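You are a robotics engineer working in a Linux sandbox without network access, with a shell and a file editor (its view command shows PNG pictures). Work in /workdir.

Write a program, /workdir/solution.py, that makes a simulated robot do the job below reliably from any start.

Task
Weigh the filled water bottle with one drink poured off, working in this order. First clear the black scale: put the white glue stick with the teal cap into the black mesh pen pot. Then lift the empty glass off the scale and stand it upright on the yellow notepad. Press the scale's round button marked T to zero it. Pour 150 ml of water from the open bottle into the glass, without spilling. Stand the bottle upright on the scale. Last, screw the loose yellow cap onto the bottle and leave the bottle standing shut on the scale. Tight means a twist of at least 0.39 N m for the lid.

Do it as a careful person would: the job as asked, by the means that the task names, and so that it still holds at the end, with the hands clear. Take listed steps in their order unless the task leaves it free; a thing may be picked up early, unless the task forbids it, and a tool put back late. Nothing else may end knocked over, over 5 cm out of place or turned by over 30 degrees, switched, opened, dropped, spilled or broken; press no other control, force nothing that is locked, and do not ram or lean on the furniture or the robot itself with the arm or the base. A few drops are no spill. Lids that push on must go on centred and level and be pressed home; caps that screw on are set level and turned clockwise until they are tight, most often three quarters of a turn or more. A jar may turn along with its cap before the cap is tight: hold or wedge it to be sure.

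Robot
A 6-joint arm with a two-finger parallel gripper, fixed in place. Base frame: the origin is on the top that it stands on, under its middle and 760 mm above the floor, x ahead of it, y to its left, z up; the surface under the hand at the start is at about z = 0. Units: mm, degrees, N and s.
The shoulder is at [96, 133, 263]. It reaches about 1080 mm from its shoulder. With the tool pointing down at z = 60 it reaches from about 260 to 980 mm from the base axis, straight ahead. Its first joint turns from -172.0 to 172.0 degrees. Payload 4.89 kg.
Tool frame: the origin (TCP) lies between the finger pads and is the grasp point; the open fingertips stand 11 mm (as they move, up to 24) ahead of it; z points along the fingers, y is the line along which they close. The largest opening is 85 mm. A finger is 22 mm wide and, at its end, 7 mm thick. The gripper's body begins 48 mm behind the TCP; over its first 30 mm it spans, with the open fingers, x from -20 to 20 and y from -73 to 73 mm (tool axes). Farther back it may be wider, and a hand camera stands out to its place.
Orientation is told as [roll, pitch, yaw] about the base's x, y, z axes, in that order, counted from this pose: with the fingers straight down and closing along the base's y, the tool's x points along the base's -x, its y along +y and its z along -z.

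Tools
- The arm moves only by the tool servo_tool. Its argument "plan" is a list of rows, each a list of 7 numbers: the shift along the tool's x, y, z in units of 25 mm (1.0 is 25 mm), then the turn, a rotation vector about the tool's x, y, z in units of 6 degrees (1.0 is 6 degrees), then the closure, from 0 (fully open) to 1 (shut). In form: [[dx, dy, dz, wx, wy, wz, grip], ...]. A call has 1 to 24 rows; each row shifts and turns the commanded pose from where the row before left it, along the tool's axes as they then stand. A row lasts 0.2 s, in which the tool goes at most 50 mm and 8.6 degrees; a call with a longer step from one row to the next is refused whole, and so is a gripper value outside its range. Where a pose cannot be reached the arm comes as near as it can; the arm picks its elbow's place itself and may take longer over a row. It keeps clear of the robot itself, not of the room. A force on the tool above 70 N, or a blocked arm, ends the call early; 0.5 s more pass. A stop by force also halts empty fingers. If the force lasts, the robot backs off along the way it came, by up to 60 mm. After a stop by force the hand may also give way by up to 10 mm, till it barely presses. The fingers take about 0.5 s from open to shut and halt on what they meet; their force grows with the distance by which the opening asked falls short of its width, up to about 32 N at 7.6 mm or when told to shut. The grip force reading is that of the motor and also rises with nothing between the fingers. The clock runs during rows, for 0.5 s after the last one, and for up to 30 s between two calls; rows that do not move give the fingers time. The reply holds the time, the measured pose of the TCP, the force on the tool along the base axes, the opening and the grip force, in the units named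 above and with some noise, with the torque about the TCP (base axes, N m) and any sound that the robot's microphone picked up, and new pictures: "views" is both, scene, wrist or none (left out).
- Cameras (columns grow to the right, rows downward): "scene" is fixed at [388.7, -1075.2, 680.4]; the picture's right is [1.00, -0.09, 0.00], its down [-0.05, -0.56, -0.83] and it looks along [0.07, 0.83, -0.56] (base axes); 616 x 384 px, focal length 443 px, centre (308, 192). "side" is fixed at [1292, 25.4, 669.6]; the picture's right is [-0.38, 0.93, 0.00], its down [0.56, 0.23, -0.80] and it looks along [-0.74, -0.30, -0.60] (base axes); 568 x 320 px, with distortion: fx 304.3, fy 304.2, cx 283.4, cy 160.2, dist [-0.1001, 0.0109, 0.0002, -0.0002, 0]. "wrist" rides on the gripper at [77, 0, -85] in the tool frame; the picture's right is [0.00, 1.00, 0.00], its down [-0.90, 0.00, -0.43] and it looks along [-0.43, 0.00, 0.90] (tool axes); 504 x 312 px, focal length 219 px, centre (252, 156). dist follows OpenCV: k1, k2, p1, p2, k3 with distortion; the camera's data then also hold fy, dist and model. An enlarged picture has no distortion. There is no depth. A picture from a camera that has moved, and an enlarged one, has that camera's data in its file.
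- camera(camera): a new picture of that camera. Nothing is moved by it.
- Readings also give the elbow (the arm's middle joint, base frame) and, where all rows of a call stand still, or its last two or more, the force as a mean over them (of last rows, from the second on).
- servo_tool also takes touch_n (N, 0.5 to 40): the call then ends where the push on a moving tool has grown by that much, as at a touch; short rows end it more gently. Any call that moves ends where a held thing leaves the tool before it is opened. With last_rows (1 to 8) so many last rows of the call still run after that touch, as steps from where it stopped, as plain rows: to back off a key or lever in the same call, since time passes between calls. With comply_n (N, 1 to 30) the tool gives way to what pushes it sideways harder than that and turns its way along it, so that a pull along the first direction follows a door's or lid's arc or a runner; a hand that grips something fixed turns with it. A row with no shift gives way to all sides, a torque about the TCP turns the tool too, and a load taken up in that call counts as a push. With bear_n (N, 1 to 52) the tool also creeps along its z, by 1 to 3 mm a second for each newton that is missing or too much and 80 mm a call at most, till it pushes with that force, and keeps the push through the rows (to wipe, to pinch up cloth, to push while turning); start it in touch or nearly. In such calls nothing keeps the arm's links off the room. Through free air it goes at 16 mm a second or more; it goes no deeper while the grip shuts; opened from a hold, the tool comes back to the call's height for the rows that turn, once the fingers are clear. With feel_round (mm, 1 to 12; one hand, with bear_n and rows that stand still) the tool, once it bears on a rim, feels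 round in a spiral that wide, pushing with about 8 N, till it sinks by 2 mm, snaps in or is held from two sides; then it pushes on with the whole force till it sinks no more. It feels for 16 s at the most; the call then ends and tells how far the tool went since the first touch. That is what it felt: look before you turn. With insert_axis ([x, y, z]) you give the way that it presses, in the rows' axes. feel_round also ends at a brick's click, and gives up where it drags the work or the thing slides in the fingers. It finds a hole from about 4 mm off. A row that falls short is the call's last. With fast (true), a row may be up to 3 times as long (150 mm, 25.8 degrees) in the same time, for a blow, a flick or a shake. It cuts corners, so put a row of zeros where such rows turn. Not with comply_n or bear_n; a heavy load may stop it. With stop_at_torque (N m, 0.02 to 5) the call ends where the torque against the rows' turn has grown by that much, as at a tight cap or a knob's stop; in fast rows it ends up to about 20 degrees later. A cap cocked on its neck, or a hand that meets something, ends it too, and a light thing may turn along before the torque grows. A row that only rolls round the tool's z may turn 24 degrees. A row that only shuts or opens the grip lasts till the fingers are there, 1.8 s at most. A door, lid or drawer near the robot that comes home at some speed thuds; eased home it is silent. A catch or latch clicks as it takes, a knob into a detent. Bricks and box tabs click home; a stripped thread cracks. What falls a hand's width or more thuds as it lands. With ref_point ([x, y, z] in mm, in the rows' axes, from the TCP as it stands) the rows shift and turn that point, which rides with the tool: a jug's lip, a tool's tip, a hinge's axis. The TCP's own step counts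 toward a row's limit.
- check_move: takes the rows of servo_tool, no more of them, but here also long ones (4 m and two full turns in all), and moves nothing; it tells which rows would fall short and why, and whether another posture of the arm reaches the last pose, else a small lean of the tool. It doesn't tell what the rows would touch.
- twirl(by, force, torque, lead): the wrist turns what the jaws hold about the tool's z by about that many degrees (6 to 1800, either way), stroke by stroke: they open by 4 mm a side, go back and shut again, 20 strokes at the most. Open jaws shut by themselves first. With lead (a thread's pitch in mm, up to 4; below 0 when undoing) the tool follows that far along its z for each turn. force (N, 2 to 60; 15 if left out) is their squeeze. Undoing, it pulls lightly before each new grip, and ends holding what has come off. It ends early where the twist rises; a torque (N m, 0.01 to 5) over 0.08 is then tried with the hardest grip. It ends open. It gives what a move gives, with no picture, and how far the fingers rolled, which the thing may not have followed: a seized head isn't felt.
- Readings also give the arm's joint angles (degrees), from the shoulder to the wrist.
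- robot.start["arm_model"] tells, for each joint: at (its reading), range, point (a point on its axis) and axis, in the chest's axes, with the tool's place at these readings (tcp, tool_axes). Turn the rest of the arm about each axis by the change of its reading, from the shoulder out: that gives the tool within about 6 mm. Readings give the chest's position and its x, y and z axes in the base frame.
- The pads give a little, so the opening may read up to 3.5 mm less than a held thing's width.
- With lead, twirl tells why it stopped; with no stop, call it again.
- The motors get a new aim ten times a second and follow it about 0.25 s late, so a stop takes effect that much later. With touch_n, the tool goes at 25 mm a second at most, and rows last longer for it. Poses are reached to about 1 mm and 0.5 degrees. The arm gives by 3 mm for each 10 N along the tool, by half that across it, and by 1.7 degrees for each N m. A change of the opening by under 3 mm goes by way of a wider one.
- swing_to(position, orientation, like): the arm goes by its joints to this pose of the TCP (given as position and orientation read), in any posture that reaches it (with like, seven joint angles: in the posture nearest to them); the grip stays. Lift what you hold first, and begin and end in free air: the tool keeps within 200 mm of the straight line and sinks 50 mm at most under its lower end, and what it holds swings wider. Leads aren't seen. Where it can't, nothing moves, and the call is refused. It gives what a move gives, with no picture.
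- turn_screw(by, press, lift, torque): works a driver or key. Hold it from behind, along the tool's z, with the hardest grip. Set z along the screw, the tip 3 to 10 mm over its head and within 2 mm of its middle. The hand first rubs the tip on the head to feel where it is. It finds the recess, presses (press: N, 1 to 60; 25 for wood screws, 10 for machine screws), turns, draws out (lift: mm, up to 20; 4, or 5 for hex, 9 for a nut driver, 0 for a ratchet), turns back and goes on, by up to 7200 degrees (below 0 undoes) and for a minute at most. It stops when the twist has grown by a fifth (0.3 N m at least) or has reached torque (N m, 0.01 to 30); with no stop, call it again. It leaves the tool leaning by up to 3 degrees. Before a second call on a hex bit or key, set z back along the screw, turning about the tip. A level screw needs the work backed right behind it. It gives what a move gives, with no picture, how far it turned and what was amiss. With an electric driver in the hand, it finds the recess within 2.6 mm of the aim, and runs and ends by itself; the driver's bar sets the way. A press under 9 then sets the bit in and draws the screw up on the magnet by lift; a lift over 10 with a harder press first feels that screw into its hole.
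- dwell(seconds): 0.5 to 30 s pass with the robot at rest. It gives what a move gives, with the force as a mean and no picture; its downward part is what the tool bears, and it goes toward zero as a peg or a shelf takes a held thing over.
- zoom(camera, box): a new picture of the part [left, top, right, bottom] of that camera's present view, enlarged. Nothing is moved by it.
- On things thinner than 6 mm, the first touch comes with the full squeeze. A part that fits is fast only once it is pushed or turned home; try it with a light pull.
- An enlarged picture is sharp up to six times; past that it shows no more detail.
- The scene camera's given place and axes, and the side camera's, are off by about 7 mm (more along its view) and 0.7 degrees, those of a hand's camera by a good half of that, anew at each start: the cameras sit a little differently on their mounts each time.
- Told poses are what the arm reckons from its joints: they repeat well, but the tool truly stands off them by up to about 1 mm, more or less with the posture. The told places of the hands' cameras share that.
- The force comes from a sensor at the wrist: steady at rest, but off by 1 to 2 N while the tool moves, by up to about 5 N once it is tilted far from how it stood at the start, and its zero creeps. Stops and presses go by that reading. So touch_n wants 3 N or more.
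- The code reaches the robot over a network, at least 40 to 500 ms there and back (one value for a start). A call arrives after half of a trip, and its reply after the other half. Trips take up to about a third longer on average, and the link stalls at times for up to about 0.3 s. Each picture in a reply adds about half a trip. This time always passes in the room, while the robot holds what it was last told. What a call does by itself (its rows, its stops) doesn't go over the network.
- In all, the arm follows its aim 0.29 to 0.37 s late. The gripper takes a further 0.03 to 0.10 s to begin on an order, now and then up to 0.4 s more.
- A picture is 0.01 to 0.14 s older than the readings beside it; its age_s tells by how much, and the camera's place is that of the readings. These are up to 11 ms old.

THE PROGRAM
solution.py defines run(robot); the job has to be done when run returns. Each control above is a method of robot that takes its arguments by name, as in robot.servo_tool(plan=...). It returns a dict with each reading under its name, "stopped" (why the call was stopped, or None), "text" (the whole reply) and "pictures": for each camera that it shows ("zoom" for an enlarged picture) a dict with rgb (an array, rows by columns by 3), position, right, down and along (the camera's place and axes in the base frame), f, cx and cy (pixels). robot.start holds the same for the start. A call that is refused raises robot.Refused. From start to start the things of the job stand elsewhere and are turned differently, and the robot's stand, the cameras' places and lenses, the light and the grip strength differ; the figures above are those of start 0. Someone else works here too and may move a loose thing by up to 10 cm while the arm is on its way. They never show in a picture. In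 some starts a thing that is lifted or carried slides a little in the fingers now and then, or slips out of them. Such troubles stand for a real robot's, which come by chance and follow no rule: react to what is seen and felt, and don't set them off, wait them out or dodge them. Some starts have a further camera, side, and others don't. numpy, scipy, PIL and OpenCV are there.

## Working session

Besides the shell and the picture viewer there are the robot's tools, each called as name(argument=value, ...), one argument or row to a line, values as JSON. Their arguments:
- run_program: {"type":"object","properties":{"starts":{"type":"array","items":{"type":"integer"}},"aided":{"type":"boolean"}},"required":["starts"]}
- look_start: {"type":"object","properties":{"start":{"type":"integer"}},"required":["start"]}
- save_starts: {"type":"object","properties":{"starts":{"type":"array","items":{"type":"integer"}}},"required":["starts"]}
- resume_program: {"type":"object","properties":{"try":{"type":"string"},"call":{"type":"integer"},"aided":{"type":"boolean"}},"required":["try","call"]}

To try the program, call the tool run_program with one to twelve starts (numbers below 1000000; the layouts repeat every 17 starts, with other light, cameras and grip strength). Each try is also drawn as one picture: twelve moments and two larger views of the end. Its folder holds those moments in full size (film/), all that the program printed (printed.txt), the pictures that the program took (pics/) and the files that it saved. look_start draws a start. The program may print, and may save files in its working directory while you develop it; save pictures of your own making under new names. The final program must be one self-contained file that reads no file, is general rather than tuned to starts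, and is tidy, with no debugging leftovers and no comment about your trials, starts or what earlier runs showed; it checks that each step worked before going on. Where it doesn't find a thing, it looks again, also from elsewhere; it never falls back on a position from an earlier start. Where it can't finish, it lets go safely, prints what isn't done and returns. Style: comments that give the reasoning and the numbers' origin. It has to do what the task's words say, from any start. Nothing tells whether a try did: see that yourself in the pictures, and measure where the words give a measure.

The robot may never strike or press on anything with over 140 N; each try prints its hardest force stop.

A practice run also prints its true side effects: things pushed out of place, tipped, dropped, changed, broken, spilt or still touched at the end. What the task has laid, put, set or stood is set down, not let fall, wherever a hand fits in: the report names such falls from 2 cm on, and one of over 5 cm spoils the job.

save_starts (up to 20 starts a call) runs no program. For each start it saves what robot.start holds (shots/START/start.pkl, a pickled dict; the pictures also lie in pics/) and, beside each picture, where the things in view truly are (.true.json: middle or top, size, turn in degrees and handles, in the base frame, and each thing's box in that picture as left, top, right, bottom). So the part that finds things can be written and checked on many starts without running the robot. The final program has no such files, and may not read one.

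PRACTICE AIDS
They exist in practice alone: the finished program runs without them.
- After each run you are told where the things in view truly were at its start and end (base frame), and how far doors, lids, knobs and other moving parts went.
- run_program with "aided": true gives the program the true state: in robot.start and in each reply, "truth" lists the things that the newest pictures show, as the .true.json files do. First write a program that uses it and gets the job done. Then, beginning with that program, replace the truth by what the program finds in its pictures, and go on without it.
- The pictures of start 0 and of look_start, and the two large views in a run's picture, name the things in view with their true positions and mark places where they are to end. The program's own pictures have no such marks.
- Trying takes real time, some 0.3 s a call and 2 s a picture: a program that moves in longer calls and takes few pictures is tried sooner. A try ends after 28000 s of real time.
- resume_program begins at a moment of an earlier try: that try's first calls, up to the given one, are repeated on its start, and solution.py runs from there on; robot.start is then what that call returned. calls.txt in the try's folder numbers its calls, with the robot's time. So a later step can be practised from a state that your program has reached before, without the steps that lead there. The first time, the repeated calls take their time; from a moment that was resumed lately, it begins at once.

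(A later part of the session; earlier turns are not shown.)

```bash
cd /workdir/dev; cat src/10_geometry.py src/15_things.py src/20_kin.py src/25_room.py
```

```text
import itertools
import math
from collections import namedtuple

import cv2
import numpy as np
from scipy import ndimage, optimize
from scipy.spatial import cKDTree
from scipy.spatial.transform import Rotation

UP = np.array([0.0, 0.0, 1.0])
CUBE = np.array(list(itertools.product((-1.0, 1.0), repeat=3)))
FINGERS_DOWN = np.diag([-1.0, 1.0, -1.0])  # tool axes at roll = pitch = yaw = 0


class Trouble(Exception):
    """A step could not be done; the text says why."""


# --------------------------------------------------------------------------
# Geometry. A pose is (position, axes); a path is (positions, axes) as arrays.
# --------------------------------------------------------------------------

def turn(axis, degrees):
    axis = np.asarray(axis, float)
    return Rotation.from_rotvec(axis / np.linalg.norm(axis) * math.radians(degrees)).as_matrix()


def heading(degrees):
    return np.array([math.cos(math.radians(degrees)), math.sin(math.radians(degrees)), 0.0])


def bearing(vector):
    return math.degrees(math.atan2(vector[1], vector[0]))


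def wrap(degrees):
    return (degrees + 180.0) % 360.0 - 180.0


def at_height(point, z):
    return np.array([point[0], point[1], z], float)


def apart(a, b):
    """Horizontal distance."""
    return math.hypot(a[0] - b[0], a[1] - b[1])


def tool_axes(azimuth, lean, camera_on_top=False):
    """Fingers leaning `lean` degrees from straight down towards `azimuth`, closing level."""
    axes = turn(UP, azimuth) @ turn([0, 1, 0], -lean) @ FINGERS_DOWN
    return axes @ turn(UP, 180) if camera_on_top else axes


def straight(start, end, step=12.0):
    """Path along a straight line, turning the short way, sampled every `step` mm or 3 degrees."""
    spin = Rotation.from_matrix(start[1].T @ end[1]).as_rotvec()
    count = max(np.linalg.norm(end[0] - start[0]) / step, np.degrees(np.linalg.norm(spin)) / 3)
    share = np.linspace(0, 1, int(count) + 2)[:, None]
    return (start[0] + share * (end[0] - start[0]),
            start[1] @ Rotation.from_rotvec(share * spin).as_matrix())


def chain(*paths):
    return np.concatenate([p[0] for p in paths]), np.concatenate([p[1] for p in paths])


def through(*poses):
    return chain(*[straight(a, b) for a, b in zip(poses, poses[1:])])


def backwards(path):
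    return path[0][::-1], path[1][::-1]


def pose_of(path, index):
    return path[0][index], path[1][index]


def shifted(pose, by):
    return pose[0] + by, pose[1]


# --------------------------------------------------------------------------
# The things of the job: their make, in mm. Where they are comes from pictures alone.
# Each is given by its foot: the point under its middle, on whatever it rests on.
# --------------------------------------------------------------------------

STICK_RADIUS, STICK_HEIGHT, STICK_CAP = 12.4, 97.0, 40.0
POT_RADIUS, POT_HEIGHT, POT_FLOOR = 40.0, 98.0, 4.0
GLASS_RADIUS, GLASS_HEIGHT = 39.0, 92.0
GLASS_FLOOR, GLASS_BORE = 16.0, 3.8  # the second in ml for each mm of water
PAD_SIZE, PAD_HEIGHT = (105.0, 127.0), 8.0  # its yellow sheet, without the binding
SCALE_SIZE, SCALE_HEIGHT = (167.0, 216.0), 18.0  # its top, inside the rounded edge
# Places on the scale, from its middle: to the right and away from someone who reads it.
PAN, BUTTON, DISPLAY = (0.0, 18.0), (55.0, -86.0), (0.0, -86.0)
DISPLAY_SIZE, BUTTON_HEIGHT = (61.0, 25.0), 21.0
CAP_RADIUS, CAP_HEIGHT = 16.0, 13.0
BOTTLE_HEIGHT, LIP_RADIUS = 213.0, 13.0
COLLAR_RADIUS, COLLAR_HEIGHT = 15.5, 199.6  # the yellow ring under the thread
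CAP_TOP = BOTTLE_HEIGHT + 4.3  # over the bottle's foot, once the cap is screwed down
BOTTLE_OUTLINE = np.array([(0, 32), (140, 32), (190, 16.5), (202, 16.5), (203, 14), (213, 14)])

# Upright cylinders (radius, height) that enclose each thing, for the collision tests.
BULK = {"stick": [(13, STICK_HEIGHT)], "pot": [(41, POT_HEIGHT + 4)], "cap": [(17, CAP_HEIGHT)],
        "glass": [(41, GLASS_HEIGHT)], "bottle": [(33, 165), (22, 190), (18, BOTTLE_HEIGHT + 4)]}
# Mean radius and length of the things that may be taken up again after a fall.
SIZES = {"stick": (STICK_RADIUS, STICK_HEIGHT), "glass": (37.5, GLASS_HEIGHT),
         "cap": (CAP_RADIUS, CAP_HEIGHT)}


def middle_height(name, tilt):
    """A thing's tilt is 0 when it stands, 90 when it lies and 180 when it is upside down."""
    radius, length = SIZES[name]
    return radius if tilt == 90 else length / 2


# --------------------------------------------------------------------------
# The arm's kinematics and shape. Lengths are those of robot.start["arm_model"].
# Joints: base, shoulder, elbow, wrist 1, wrist 2, wrist 3, in degrees as read.
# --------------------------------------------------------------------------

SHOULDER = np.array([60.0, 0.0, 263.0])  # where the first two axes cross
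UPPER_ARM, FOREARM, WRIST_SIDE, WRIST_LINK, HAND = 425.0, 392.0, 134.0, 100.0, 242.0
# The model's ranges, a few degrees short of each end, and short of the stretched elbow.
JOINT_LOW = np.array([-165.0, -90.0, 10.0, -60.0, -165.0, -171.0])
JOINT_HIGH = np.array([165.0, 107.0, 158.0, 268.0, 165.0, 171.0])
WRIST_LOCK = 0.25  # sine of wrist 2 below which wrists 1 and 3 line up and would spin


def arm_frames(joints):
    """Points and directions of the links for an array of joint sets."""
    q1, q2, q3, q4, q5, q6 = np.radians(np.atleast_2d(joints)).T[:, :, None]
    out = np.hstack([np.cos(q1), np.sin(q1), 0 * q1])
    left = np.cross(UP, out)

    def in_plane(angle):
        return out * np.sin(angle) + UP * np.cos(angle)

    elbow = SHOULDER + UPPER_ARM * in_plane(q2)
    wrist1 = elbow + FOREARM * in_plane(q2 + q3)
    link = in_plane(q2 + q3 - q4 + np.pi / 2)
    z = in_plane(q2 + q3 - q4 + np.pi) * np.sin(q5) + left * np.cos(q5)
    x = -link * np.cos(q6) - np.cross(z, link) * np.sin(q6)
    tcp = wrist1 + WRIST_SIDE * left + WRIST_LINK * link + HAND * z
    return dict(left=left, elbow=elbow, wrist1=wrist1, link=link, tcp=tcp,
                axes=np.stack([x, np.cross(z, x), z], axis=2))


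def solve_joints(path, flipped):
    """Joint sets (elbow up) along a path, or None if the arm cannot follow it smoothly.

    With the wrist as at the start the arm reaches farthest with the fingers down. Flipped,
    wrist 1 is above the hand, so the hand can lie level close to the desk.
    """
    tcp, axes = np.reshape(path[0], (-1, 3)), np.reshape(path[1], (-1, 3, 3))
    x, z = axes[:, :, 0], axes[:, :, 2]
    centre = tcp - HAND * z - SHOULDER
    radius = np.hypot(centre[:, 0], centre[:, 1])
    if radius.min() < WRIST_SIDE + 40:
        return None
    q1 = np.arctan2(centre[:, 1], centre[:, 0]) - np.arcsin(WRIST_SIDE / radius)
    out = np.stack([np.cos(q1), np.sin(q1), 0 * q1], axis=1)
    sign = -1.0 if flipped else 1.0
    q5 = sign * np.arccos(np.clip(np.sum(z * np.cross(UP, out), axis=1), -1, 1))
    pitch = np.arctan2(-sign * z[:, 2], sign * np.sum(z * out, axis=1))
    link = out * np.sin(pitch)[:, None] + UP * np.cos(pitch)[:, None]
    wrist1 = centre - WRIST_LINK * link
    ahead, high = np.sum(wrist1 * out, axis=1), wrist1[:, 2]
    bend = (ahead ** 2 + high ** 2 - UPPER_ARM ** 2 - FOREARM ** 2) / (2 * UPPER_ARM * FOREARM)
    if np.abs(bend).max() > 1 or np.abs(np.sin(q5)).min() < WRIST_LOCK:
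        return None
    q3 = np.arccos(bend)
    q2 = np.arctan2(ahead, high) - np.arctan2(FOREARM * np.sin(q3), UPPER_ARM + FOREARM * bend)
    q6 = np.arctan2(-np.sum(x * np.cross(z, link), axis=1), -np.sum(x * link, axis=1))
    joints = np.degrees(np.stack([q1, q2, q3, q2 + q3 + np.pi / 2 - pitch, q5, q6], axis=1))
    joints[:, 3] = (joints[:, 3] + 76) % 360 - 76  # the gap in its range lies at -76
    jumps = len(joints) > 1 and np.abs(np.diff(joints, axis=0)).max() > 25
    return None if jumps or (joints < JOINT_LOW).any() or (joints > JOINT_HIGH).any() else joints


def fingertip(opening):
    """How far the tips stand ahead of the TCP: they swing on 57 mm links, from 11 to 24 mm."""
    return math.sqrt(57.0 ** 2 - (opening / 2 - 6) ** 2) - 33.3


WRIST_BALLS, BODY_BALLS = 7, 11  # how many of the balls below stand for the wrist, the hand's body


def hand_balls(opening):
    """Balls (x, y, z, radius; tool axes) round the gripper, its camera and the last link."""
    tip, half = fingertip(opening), opening / 2
    balls = [(83, 0, -95, 21), (55, 0, -108, 13), (-42, 0, -100, 20), (-42, 0, -122, 20),
             (0, 0, -70, 25)] + [(0, 0, z, 43) for z in range(-108, -270, -32)]
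    for side in (-1, 1):
        balls += [(5, side * (half + 3), tip - 6, 7), (-5, side * (half + 3), tip - 6, 7),
                  (0, side * (half + 5), tip - 20, 12), (0, side * (half + 8), tip - 38, 15),
                  (0, side * (half / 2 + 31), tip - 60, 20), (0, side * 50, -72, 24)]
    return np.array(balls, float)


def arm_balls(joints, carried):
    """Centres (set, ball, 3) and radii of the arm's links and of balls that ride on the tool."""
    f = arm_frames(joints)
    side = f["wrist1"] + WRIST_SIDE * f["left"]
    links = [(SHOULDER + (f["elbow"] - SHOULDER) * s + 138 * f["left"], 64) for s in (.5, .75)]
    links += [(f["elbow"] + s * f["left"], 72) for s in (0, 70, 140)]
    links += [(f["elbow"] + (f["wrist1"] - f["elbow"]) * s, 54) for s in np.arange(1, 8) / 8]
    links += [(f["elbow"] + (f["wrist1"] - f["elbow"]) * 1.04, 58)]
    links += [(f["wrist1"] + s * f["left"], 52) for s in (-20, 30, 80)]
    links += [(side + s * f["link"], 50) for s in (-20, 20, 60)]
    riding = f["tcp"][:, None] + np.einsum("nij,mj->nmi", f["axes"], carried[:, :3])
    return (np.concatenate([np.stack([c for c, _ in links], axis=1), riding], axis=1),
            np.concatenate([[r for _, r in links], carried[:, 3]]))


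class Room:
    """Where things stand, and how closely a planned path passes them."""

    # The robot's own column and the mast on its stand, as (x, y, radius, top), and the stand.
    FIXED = [(60, 0, 85, 330), (-81, -160, 45, 1500)]
    STAND_MIDDLE, STAND_HALF = np.array([15.0, -22.0, 50.0]), np.array([150.0, 170.0, 50.0])
    WINDOW = 250.0  # y of the window's grille, which the elbow nears when the arm folds back

    def __init__(self):
        self.feet = {}       # thing -> its foot
        self.turns = {}      # thing -> bearing of its shorter side, or of its top if it lies
        self.tilts = {}      # thing -> its tilt
        self.spare = None    # a free place on the desk: the one where the cap lay at first
        self.clutter = None  # search tree of points on everything else that stands up

    def on_scale(self, place, height):
        yaw = self.turns["scale"]
        return (at_height(self.feet["scale"], height)
                + place[0] * heading(yaw) + place[1] * heading(yaw + 90))

    def within(self, name, size, places):
        """Whether (x, y) places lie on the scale or the pad, given its size."""
        yaw = self.turns[name]
        local = (places - self.feet[name][:2]) @ turn(UP, yaw)[:2, :2]
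        return (np.abs(local) <= np.divide(size, 2)).all(axis=-1)

    def ground(self, name, places):
        """The height at which a thing would stand at (x, y) places; NaN where another stands."""
        heights = np.zeros(len(places))
        if name in BULK:
            for base, size, height in (("scale", SCALE_SIZE, SCALE_HEIGHT),
                                       ("pad", PAD_SIZE, PAD_HEIGHT)):
                if base in self.feet:
                    heights[self.within(base, size, places)] = height
        if name == "glass" and "pot" in self.feet:  # their rims look alike
            heights[np.linalg.norm(places - self.feet["pot"][:2], axis=1) < POT_RADIUS] = np.nan
        if name == "cap" and "bottle" in self.feet:
            bottle = self.feet["bottle"]
            heights[np.linalg.norm(places - bottle[:2], axis=1) < 25] = (
                bottle[2] + CAP_TOP - CAP_HEIGHT)
        return heights

    def gaps(self, centres, radii, ignore):
        """Distance of each ball from the nearest obstacle above the desk."""
        box = np.abs(centres - self.STAND_MIDDLE) - self.STAND_HALF
        gap = np.linalg.norm(np.maximum(box, 0), axis=-1) + np.minimum(box.max(axis=-1), 0)
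        gap = np.minimum(gap, self.WINDOW - centres[..., 1])
        standing = [(foot[0], foot[1], radius, foot[2] + height)
                    for name, foot in self.feet.items() if name not in ignore
                    for radius, height in BULK.get(name, ())]
        for x, y, radius, top in standing + self.FIXED:
            side = np.hypot(centres[..., 0] - x, centres[..., 1] - y) - radius
            over = centres[..., 2] - top
            gap = np.minimum(gap, np.hypot(np.maximum(side, 0), np.maximum(over, 0))
                             + np.minimum(np.maximum(side, over), 0))
        if self.clutter is not None:
            gap = np.minimum(gap, self.clutter.query(centres, distance_upper_bound=115)[0])
        return gap - radii

    def clearance(self, path, flipped, opening, load=(), ignore=()):
        """Least gap at each pose of a path in mm; minus infinity if the arm cannot follow it.

        `load` holds balls round a carried thing. Only the links and the gripper's body are
        tested against the desk itself, since fingers and load are meant to go down to it.
        """
        joints = solve_joints(path, flipped)
        if joints is None:
            return np.array([-math.inf])
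        carried = np.vstack([hand_balls(opening), np.reshape(load, (-1, 4))])
        centres, radii = arm_balls(joints, carried)
        links = len(radii) - len(carried)
        body = slice(0, links + BODY_BALLS)
        arm = slice(0, links - WRIST_BALLS)
        front = np.r_[links:links + BODY_BALLS - 4, links + BODY_BALLS:len(radii)]
        itself = (np.linalg.norm(centres[:, arm, None] - centres[:, None, front], axis=-1)
                  - radii[arm, None] - radii[front])
        gaps = np.min([self.gaps(centres[:, 2:], radii[2:], ignore).min(axis=1),
                       (centres[:, body, 2] - radii[body]).min(axis=1),
                       itself.min(axis=(1, 2)) + 10], axis=0)
        if "scale" in self.feet:  # beside it, the fingertips would catch on its edge
            caught = self.within("scale", np.add(SCALE_SIZE, 18), centres[..., :2])
            gaps[(caught & (centres[..., 2] < SCALE_HEIGHT)).any(axis=1)] = -1
        return gaps
```

```bash
cd /workdir/dev; cat src/27_paths.py src/28_ways.py
```

```text
# --------------------------------------------------------------------------
# Planning
# --------------------------------------------------------------------------

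AMPLE = 35.0  # a gap in mm beyond which more room is worth nothing
TIGHT = 3.0   # the least gap that is driven at all; the balls are already generous

# How an upright thing is held: the tool's lean, the distance from the thing's top down to the
# grasp, how far that lies ahead of the TCP, a price in mm of clearance for awkward holds, the
# tool's roll and the wrist's posture.
Hold = namedtuple("Hold", "lean depth ahead price camera_on_top flipped",
                  defaults=(0, 0, 0, 0, False, False))
# One stop of the hand: it looks from the first pose of the path `inward`, works at its last
# pose and leaves by `outward`. `key` tells the same visit again once the target is seen better.
Visit = namedtuple("Visit", "inward outward key")
# A kind of stop at the thing `target`. ways(room, hold, axes) lists its visits for a tool
# orientation; `opening` is the widest that the fingers are there.
Stage = namedtuple("Stage", "target ways opening")
# A thing to be carried: its holds, load(hold) giving balls round it, the width at which the
# fingers meet it, and its stages, of which the first takes it up.
Errand = namedtuple("Errand", "name holds load width stages")


def joint_path(start, end):
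    frames = arm_frames(np.linspace(start, end, int(np.abs(end - start).max() / 2) + 2))
    return frames["tcp"], frames["axes"]


def level_path(start, end, long_way):
    """Path that turns the tool about the vertical only, the wrist circling the robot's column."""
    ends = np.array([p - HAND * axes[:, 2] - SHOULDER for p, axes in (start, end)])
    swing = wrap(bearing(ends[1]) - bearing(ends[0]))
    spin = wrap(bearing((end[1] @ start[1].T)[:, 0]) - swing)
    spin += swing - (math.copysign(360, spin) if long_way else 0)
    share = np.linspace(0, 1, int(max(np.linalg.norm(ends[1] - ends[0]) / 12, abs(spin) / 2)) + 2)
    radius = np.interp(share, [0, 1], np.hypot(ends[:, 0], ends[:, 1]))
    angle = np.radians(bearing(ends[0]) + swing * share)
    centre = np.stack([radius * np.cos(angle), radius * np.sin(angle),
                       np.interp(share, [0, 1], ends[:, 2])], axis=1)
    axes = Rotation.from_rotvec(np.outer(share * spin, UP), degrees=True).as_matrix() @ start[1]
    return centre + SHOULDER + HAND * axes[:, :, 2], axes


def best_route(room, start, end, flipped, opening, load=(), ignore=()):
    """The best of a few up, across and down routes: (clearance, path).

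    A load goes as low as it can and the tool keeps its lean, so that the load stays upright.
    An empty hand prefers to pass above the height of the bottle.
    """
    best, best_merit = (-math.inf, None), -math.inf
    for height in (0, 150, 200, 260, 320, 380, 440, 520) if len(load) else (290, 380, 460, 540, 0):
        a, b = [(at_height(p, max(p[2], height)), axes) for p, axes in (start, end)]
        if len(load):
            crossings = [level_path(a, b, long_way) for long_way in (False, True)]
        else:
            joints = [solve_joints(pose, flipped) for pose in (a, b)]
            if joints[0] is None or joints[1] is None:
                continue
            crossings = [joint_path(joints[0][0], joints[1][0])]
        for crossing in crossings:
            path = chain(straight(start, a), crossing, straight(b, end))
            gaps = np.minimum(room.clearance(path, flipped, opening, load, ignore), AMPLE)
            # All routes share their ends, which may be the tightest places; so the mean counts too.
            merit = gaps.min() + gaps.mean()
            if merit > best_merit + 3:  # a later route has to be worth it
                best, best_merit = (gaps.min(), path), merit
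        if best[0] >= AMPLE:
            break
    return best


def visit_clearance(room, errand, stage, hold, visit):
    """The stage's own target and the carried thing are no obstacles: the visit is made for them."""
    ignore = (errand.name, stage.target)
    load = () if stage.target == errand.name else errand.load(hold)
    gap = room.clearance(visit.inward, hold.flipped, stage.opening, load, ignore).min()
    if gap < TIGHT:
        return gap
    return min(gap, room.clearance(visit.outward, hold.flipped, stage.opening, (), ignore).min())


def ranked_visits(room, errand, stage, hold):
    """The best ways to make one stop, from all round: [(score, visit)], best first."""
    found = []
    for azimuth in range(-180, 180, 10):
        for visit in stage.ways(room, hold, azimuth):
            joints = solve_joints(pose_of(visit.inward, -1), hold.flipped)
            gap = -math.inf if joints is None else visit_clearance(room, errand, stage, hold, visit)
            if gap > TIGHT:
                # Among clear ways prefer a square wrist, far from its lock and its ends.
                strain = 3 * abs(math.cos(math.radians(joints[0, 4]))) + abs(joints[0, 5]) / 90
                found.append((min(gap, AMPLE) - strain, visit))
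    return sorted(found, key=lambda entry: -entry[0])[:6]


def plan_errand(room, errand, holds, stages, start=None):
    """Choose a hold and a visit for each stage so that the worst gap is as wide as it can be.

    `start` is the pose from which the thing is already being carried. Returns (hold, visits).
    """
    best_score, best = -math.inf, None
    for hold in sorted(holds, key=lambda h: h.price):
        if best_score >= AMPLE - 4 - hold.price:
            break
        options, legs = [], {}
        for stage in stages:
            options.append(ranked_visits(room, errand, stage, hold) if all(options) else [])
        combinations = sorted(itertools.product(*options), key=lambda c: (
            -min(score for score, _ in c), -sum(score for score, _ in c)))
        for combination in combinations[:40]:
            score = min(score for score, _ in combination) - hold.price
            visits = [visit for _, visit in combination]
            for index, visit in enumerate(visits):
                leave = pose_of(visits[index - 1].outward, -1) if index else start
                if leave is not None and score > best_score:
                    leg = (index, visits[index - 1].key if index else None, visit.key)
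                    if leg not in legs:
                        legs[leg] = best_route(room, leave, pose_of(visit.inward, 0), hold.flipped,
                                               errand.width, errand.load(hold), (errand.name,))[0]
                    score = min(score, legs[leg] - hold.price if legs[leg] > TIGHT else -math.inf)
            if score > best_score + 1:
                best_score, best = score, (hold, visits)
    if best is None:
        raise Trouble(f"there is no clear way to the {stages[-1].target}")
    return best


def hold_axes(hold, azimuth):
    return tool_axes(azimuth, hold.lean, hold.camera_on_top)


def grasp_at(top, hold, azimuth):
    """The tool's pose on an upright thing whose top is at `top`."""
    axes = hold_axes(hold, azimuth)
    return top - hold.depth * UP - hold.ahead * axes[:, 2], axes


def upright_load(hold, balls):
    """Balls round an upright thing, given as (depth below its top, radius), in tool axes."""
    position, axes = grasp_at(0, hold, 0)
    return np.array([[*(axes.T @ (-depth * UP - position)), radius] for depth, radius in balls])


def backed_off(pose, by):
    """The pose drawn back along the fingers, which keeps what was between them in view."""
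    return shifted(pose, -by * pose[1][:, 2])


def tumbled(pose, about, azimuth):
    """The pose turned about a point by the quarter turn that lays an upright thing to `azimuth`."""
    quarter = turn(heading(azimuth + 90), 90)
    return about + quarter @ (pose[0] - about), quarter @ pose[1]


def take_lying(name, ends):
    """Ways to take up a lying thing by one of its `ends` (0 for its top) and turn it upright."""
    def ways(room, hold, end):
        if end in ends:
            radius, length = SIZES[name]
            middle, azimuth = room.feet[name] + radius * UP, room.turns[name] + end
            upright = grasp_at(middle + length / 2 * UP, hold, azimuth)
            grasp = tumbled(upright, middle, azimuth)
            lifted = shifted(grasp, (length + 30) * UP)
            yield Visit(straight(backed_off(grasp, 85), grasp),
                        through(grasp, lifted, (lifted[0], upright[1])), end)
    return ways


# ---- the glue stick ----

# A far pot is reached only with a leaning hand. The more it leans, the nearer to its top the
# stick must be held, or the fingers would meet the pot's rim before the stick is down.
STICK_GRASPS = ((0, 10), (15, 10), (30, 10), (45, 4), (55, 2), (63, 2))
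# The fingertips stand 23 mm ahead of the TCP here. They pass a standing stick's axis by 12 mm,
# a lying one's by 3 mm, which keeps their corners off the desk.
STICK_HOLDS = [Hold(lean, depth, 11.5, lean / 6 + (2 if on_top == (lean < 40) else 0), on_top)
               for lean, depth in STICK_GRASPS for on_top in (False, True)]
LYING_STICK_HOLDS = [Hold(lean, depth, 20.0, abs(lean - 45) / 6 + 4 * on_top, on_top)
                     for lean, depth in STICK_GRASPS[2:] for on_top in (False, True)]


def stick_load(hold):
    return upright_load(hold, [(depth, 15) for depth in (12, 36, 60, 84)])


def take_stick(room, hold, azimuth):
    grasp = grasp_at(room.feet["stick"] + STICK_HEIGHT * UP, hold, azimuth)
    look = backed_off(grasp, 80 / math.cos(math.radians(hold.lean)) ** 0.5)
    yield Visit(straight(look, grasp), straight(grasp, shifted(grasp, 35 * UP)), azimuth)


def put_stick(room, hold, azimuth):
    # With a far pot, 8 mm off its middle towards the robot gains reach and still fits.
    nearer = 8 * heading(azimuth) if hold.lean > 40 else 0
    down = grasp_at(room.feet["pot"] + (POT_FLOOR + STICK_HEIGHT) * UP - nearer, hold, azimuth)
    over = shifted(down, (POT_HEIGHT + 35) * UP)
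    # From straight above, a leaning hand would have the pot outside its camera's view.
    look = shifted(over, -130 * math.tan(math.radians(min(hold.lean, 55))) * heading(azimuth))
    yield Visit(through(look, over, down), straight(down, shifted(down, 70 * UP)), azimuth)


STICK = Errand("stick", STICK_HOLDS, stick_load, 2 * STICK_RADIUS,
               [Stage("stick", take_stick, 52.0), Stage("pot", put_stick, 36.0)])
LYING_STICK = STICK._replace(holds=LYING_STICK_HOLDS, stages=[  # it may go in either way up
    Stage("stick", take_lying("stick", (0, -180)), 40.0), STICK.stages[1]])

# ---- the glass ----

GLASS_HOLDS = [Hold(lean, 14.0, price=lean / 6) for lean in (0, 15, 28, 40)]
LYING_GLASS_HOLDS = [Hold(lean, 14.0, price=4 * on_top, camera_on_top=on_top)
                     for lean in (40, 52) for on_top in (False, True)]


def glass_load(hold):
    return upright_load(hold, [(20, 44), (60, 44)])


def take_glass(room, hold, azimuth):
    grasp = grasp_at(room.feet["glass"] + GLASS_HEIGHT * UP, hold, azimuth)
    yield Visit(straight(backed_off(grasp, 85), grasp),
                straight(grasp, shifted(grasp, 30 * UP)), azimuth)


def put_glass(room, hold, azimuth):
    down = grasp_at(room.feet["pad"] + (PAD_HEIGHT + GLASS_HEIGHT) * UP, hold, azimuth)
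    over = shifted(down, 45 * UP)
    look = shifted(over, 30 * UP - 100 * math.tan(math.radians(hold.lean)) * heading(azimuth))
    yield Visit(through(look, over, down), straight(down, backed_off(down, 85)), azimuth)


GLASS = Errand("glass", GLASS_HOLDS, glass_load, 2 * GLASS_RADIUS,
               [Stage("glass", take_glass, 85.0), Stage("pad", put_glass, 85.0)])
LYING_GLASS = GLASS._replace(holds=LYING_GLASS_HOLDS, stages=[
    Stage("glass", take_lying("glass", (0,)), 85.0), GLASS.stages[1]])

# ---- the scale's button ----


def press_button(room, hold, azimuth):
    touch = (room.on_scale(BUTTON, BUTTON_HEIGHT + fingertip(0)), hold_axes(hold, azimuth))
    over = shifted(touch, 90 * UP)
    yield Visit(straight(over, touch), straight(touch, over), azimuth)


TARE = Errand("scale", [Hold()], lambda hold: (), 0.0, [Stage("scale", press_button, 0.0)])

# ---- the bottle ----

# Held from the side on its label, a little above its centre of mass. A hand that dips by 10 to
# 20 degrees keeps the wrist over the things on the desk; with more, the palm would touch.
BOTTLE_HOLDS = [Hold(lean, 95.0, 0, price + (0 if flipped else 2), True, flipped)
                for lean, price in ((70, 0), (80, 3)) for flipped in (True, False)]
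POUR_TILT = 85.3


def bottle_load(hold):
    return upright_load(hold, [(13, 18), (41, 25), (73, 34), (113, 34), (153, 34), (188, 36)])


def beside_bottle(foot, hold, azimuth):
    """Paths to the grasp of a standing bottle: the empty hand's, and down with the bottle."""
    grasp = grasp_at(foot + BOTTLE_HEIGHT * UP, hold, azimuth)
    before = shifted(backed_off(grasp, 85), 20 * UP)
    return (through(shifted(before, 110 * UP), before, grasp),
            straight(shifted(grasp, 45 * UP), grasp))


def take_bottle(room, hold, azimuth):
    empty, loaded = beside_bottle(room.feet["bottle"], hold, azimuth)
    yield Visit(empty, backwards(loaded), azimuth)


def put_bottle(room, hold, azimuth):
    empty, loaded = beside_bottle(room.on_scale(PAN, SCALE_HEIGHT), hold, azimuth)
    yield Visit(loaded, backwards(empty), azimuth)


def pour_path(glass, toward, axes, lip, tilts):
    """Poses that tip the bottle towards `toward`, its lip as low over the glass as is safe.

    `lip` is the way from the TCP to the middle of the mouth while the bottle is upright. The
    lip ends 12 mm short of the glass's middle, since the stream leaps forward. The bottle's
    outline stays 14 mm from the rim and 45 mm over the desk, and it starts beside the glass.
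    """
    ahead, tilts = heading(toward), np.asarray(tilts, float)
    sin, cos = np.sin(np.radians(tilts))[:, None], np.cos(np.radians(tilts))[:, None]
    short = 12 + 70 * np.clip(1 - tilts[:, None] / 65, 0, 1) ** 1.5
    height = np.linspace(0, BOTTLE_HEIGHT, 72)
    along, out = height - BOTTLE_HEIGHT, np.interp(height, *BOTTLE_OUTLINE.T) - LIP_RADIUS
    outside = np.maximum(short - along * sin - out * cos - GLASS_RADIUS, 0)
    floor = np.where(outside < 14, glass[2] + GLASS_HEIGHT
                     + np.sqrt(np.maximum(14 ** 2 - outside ** 2, 0)), 45.0)
    edge = at_height(glass, 0) - short * ahead + np.outer((floor - along * cos + out * sin).max(1), UP)
    tipped = Rotation.from_rotvec(np.outer(tilts, np.cross(UP, ahead)), degrees=True).as_matrix()
    return edge - tipped @ (lip + LIP_RADIUS * ahead), tipped @ axes


def tilt_range(start, end):
    return np.linspace(start, end, int(abs(end - start) / 2.5) + 2)


def pour_out(room, hold, azimuth):
    # Tipping to either side puts one finger under the bottle, so it cannot pivot in the grip.
    for side in (-90, 90):
        path = pour_path(room.feet["glass"], azimuth + side, hold_axes(hold, azimuth),
                         hold.depth * UP, tilt_range(0, POUR_TILT + 4))
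        beside = pose_of(path, 0)
        # From `beside` a finger hides the glass.
        look = shifted(beside, 20 * UP - 90 * heading(azimuth) - 35 * heading(azimuth + side))
        yield Visit(chain(straight(look, beside), path), straight(beside, look), (azimuth, side))


BOTTLE = Errand("bottle", BOTTLE_HOLDS, bottle_load, 60.0, [
    Stage("bottle", take_bottle, 85.0), Stage("glass", pour_out, 60.0),
    Stage("scale", put_bottle, 85.0)])

# ---- the cap ----

CAP_GRIP = 25.5  # the TCP's height over the cap's foot: the fingertips end 3 mm above that foot
CAP_SEAT = BOTTLE_HEIGHT - 6.3  # where the cap's foot rests on the thread before it is turned
CAP_ROOM = 320.0  # degrees of wrist 3 kept free; the thread takes about three quarters of a turn


def cap_load(hold):
    return np.array([[0, 0, CAP_GRIP - CAP_HEIGHT / 2, CAP_RADIUS + 1]])


def take_cap(room, hold, azimuth):
    grasp = (room.feet["cap"] + CAP_GRIP * UP, hold_axes(hold, azimuth))
    yield Visit(straight(shifted(grasp, 110 * UP), grasp),
                straight(grasp, shifted(grasp, 40 * UP)), azimuth)


def put_cap(room, hold, azimuth):
    seat = (room.feet["bottle"] + (CAP_SEAT + CAP_GRIP) * UP, hold_axes(hold, azimuth))
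    joints = solve_joints(seat, False)
    if joints is not None and joints[0, 5] + CAP_ROOM < JOINT_HIGH[5]:
        over = shifted(seat, 70 * UP)
        yield Visit(straight(over, seat), straight(seat, over), azimuth)


def slanted_grasp(foot, tilt, hold, azimuth):
    """A grasp of the cap that leaves it a quarter turn's room: (the cap's middle, the pose).

    The cap sits near a corner of the pads, the one that is lowest while the cap lies flat. The
    fingertips then stay 2 mm off the desk both before and after the turn.
    """
    middle, axes = foot + middle_height("cap", tilt) * UP, hold_axes(hold, azimuth)
    return middle, (middle + axes @ [-6.4 if tilt == 90 else 6.4, 0, -hold.ahead], axes)


def take_fallen_cap(room, hold, azimuth):
    tilt = room.tilts["cap"]
    if tilt != 90 or azimuth == 0:  # on its edge it is taken from its closed side
        _, grasp = slanted_grasp(room.feet["cap"], tilt, hold,
                                 room.turns["cap"] + 180 if tilt == 90 else azimuth)
        yield Visit(straight(backed_off(grasp, 100), grasp),
                    straight(grasp, shifted(grasp, 40 * UP)), azimuth)


def put_fallen_cap(room, hold, azimuth):
    """Down on the spare place, after a quarter turn towards upright if it needs one."""
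    tilt = room.tilts["cap"]
    middle, down = slanted_grasp(room.spare, tilt, hold, azimuth)
    before = shifted(down, 40 * UP)
    if tilt:
        rise = middle_height("cap", tilt - 90) - middle_height("cap", tilt)
        down = shifted(tumbled(down, middle, azimuth), rise * UP)
    yield Visit(through(before, shifted(down, 40 * UP), down),
                straight(down, backed_off(down, 70)), azimuth)


CAP = Errand("cap", [Hold()], cap_load, 2 * CAP_RADIUS,
             [Stage("cap", take_cap, 52.0), Stage("bottle", put_cap, 52.0)])
FALLEN_CAP = CAP._replace(holds=[Hold(45, ahead=20.4, camera_on_top=True)], stages=[
    Stage("cap", take_fallen_cap, 46.0), Stage("spare place", put_fallen_cap, 42.0)])
```

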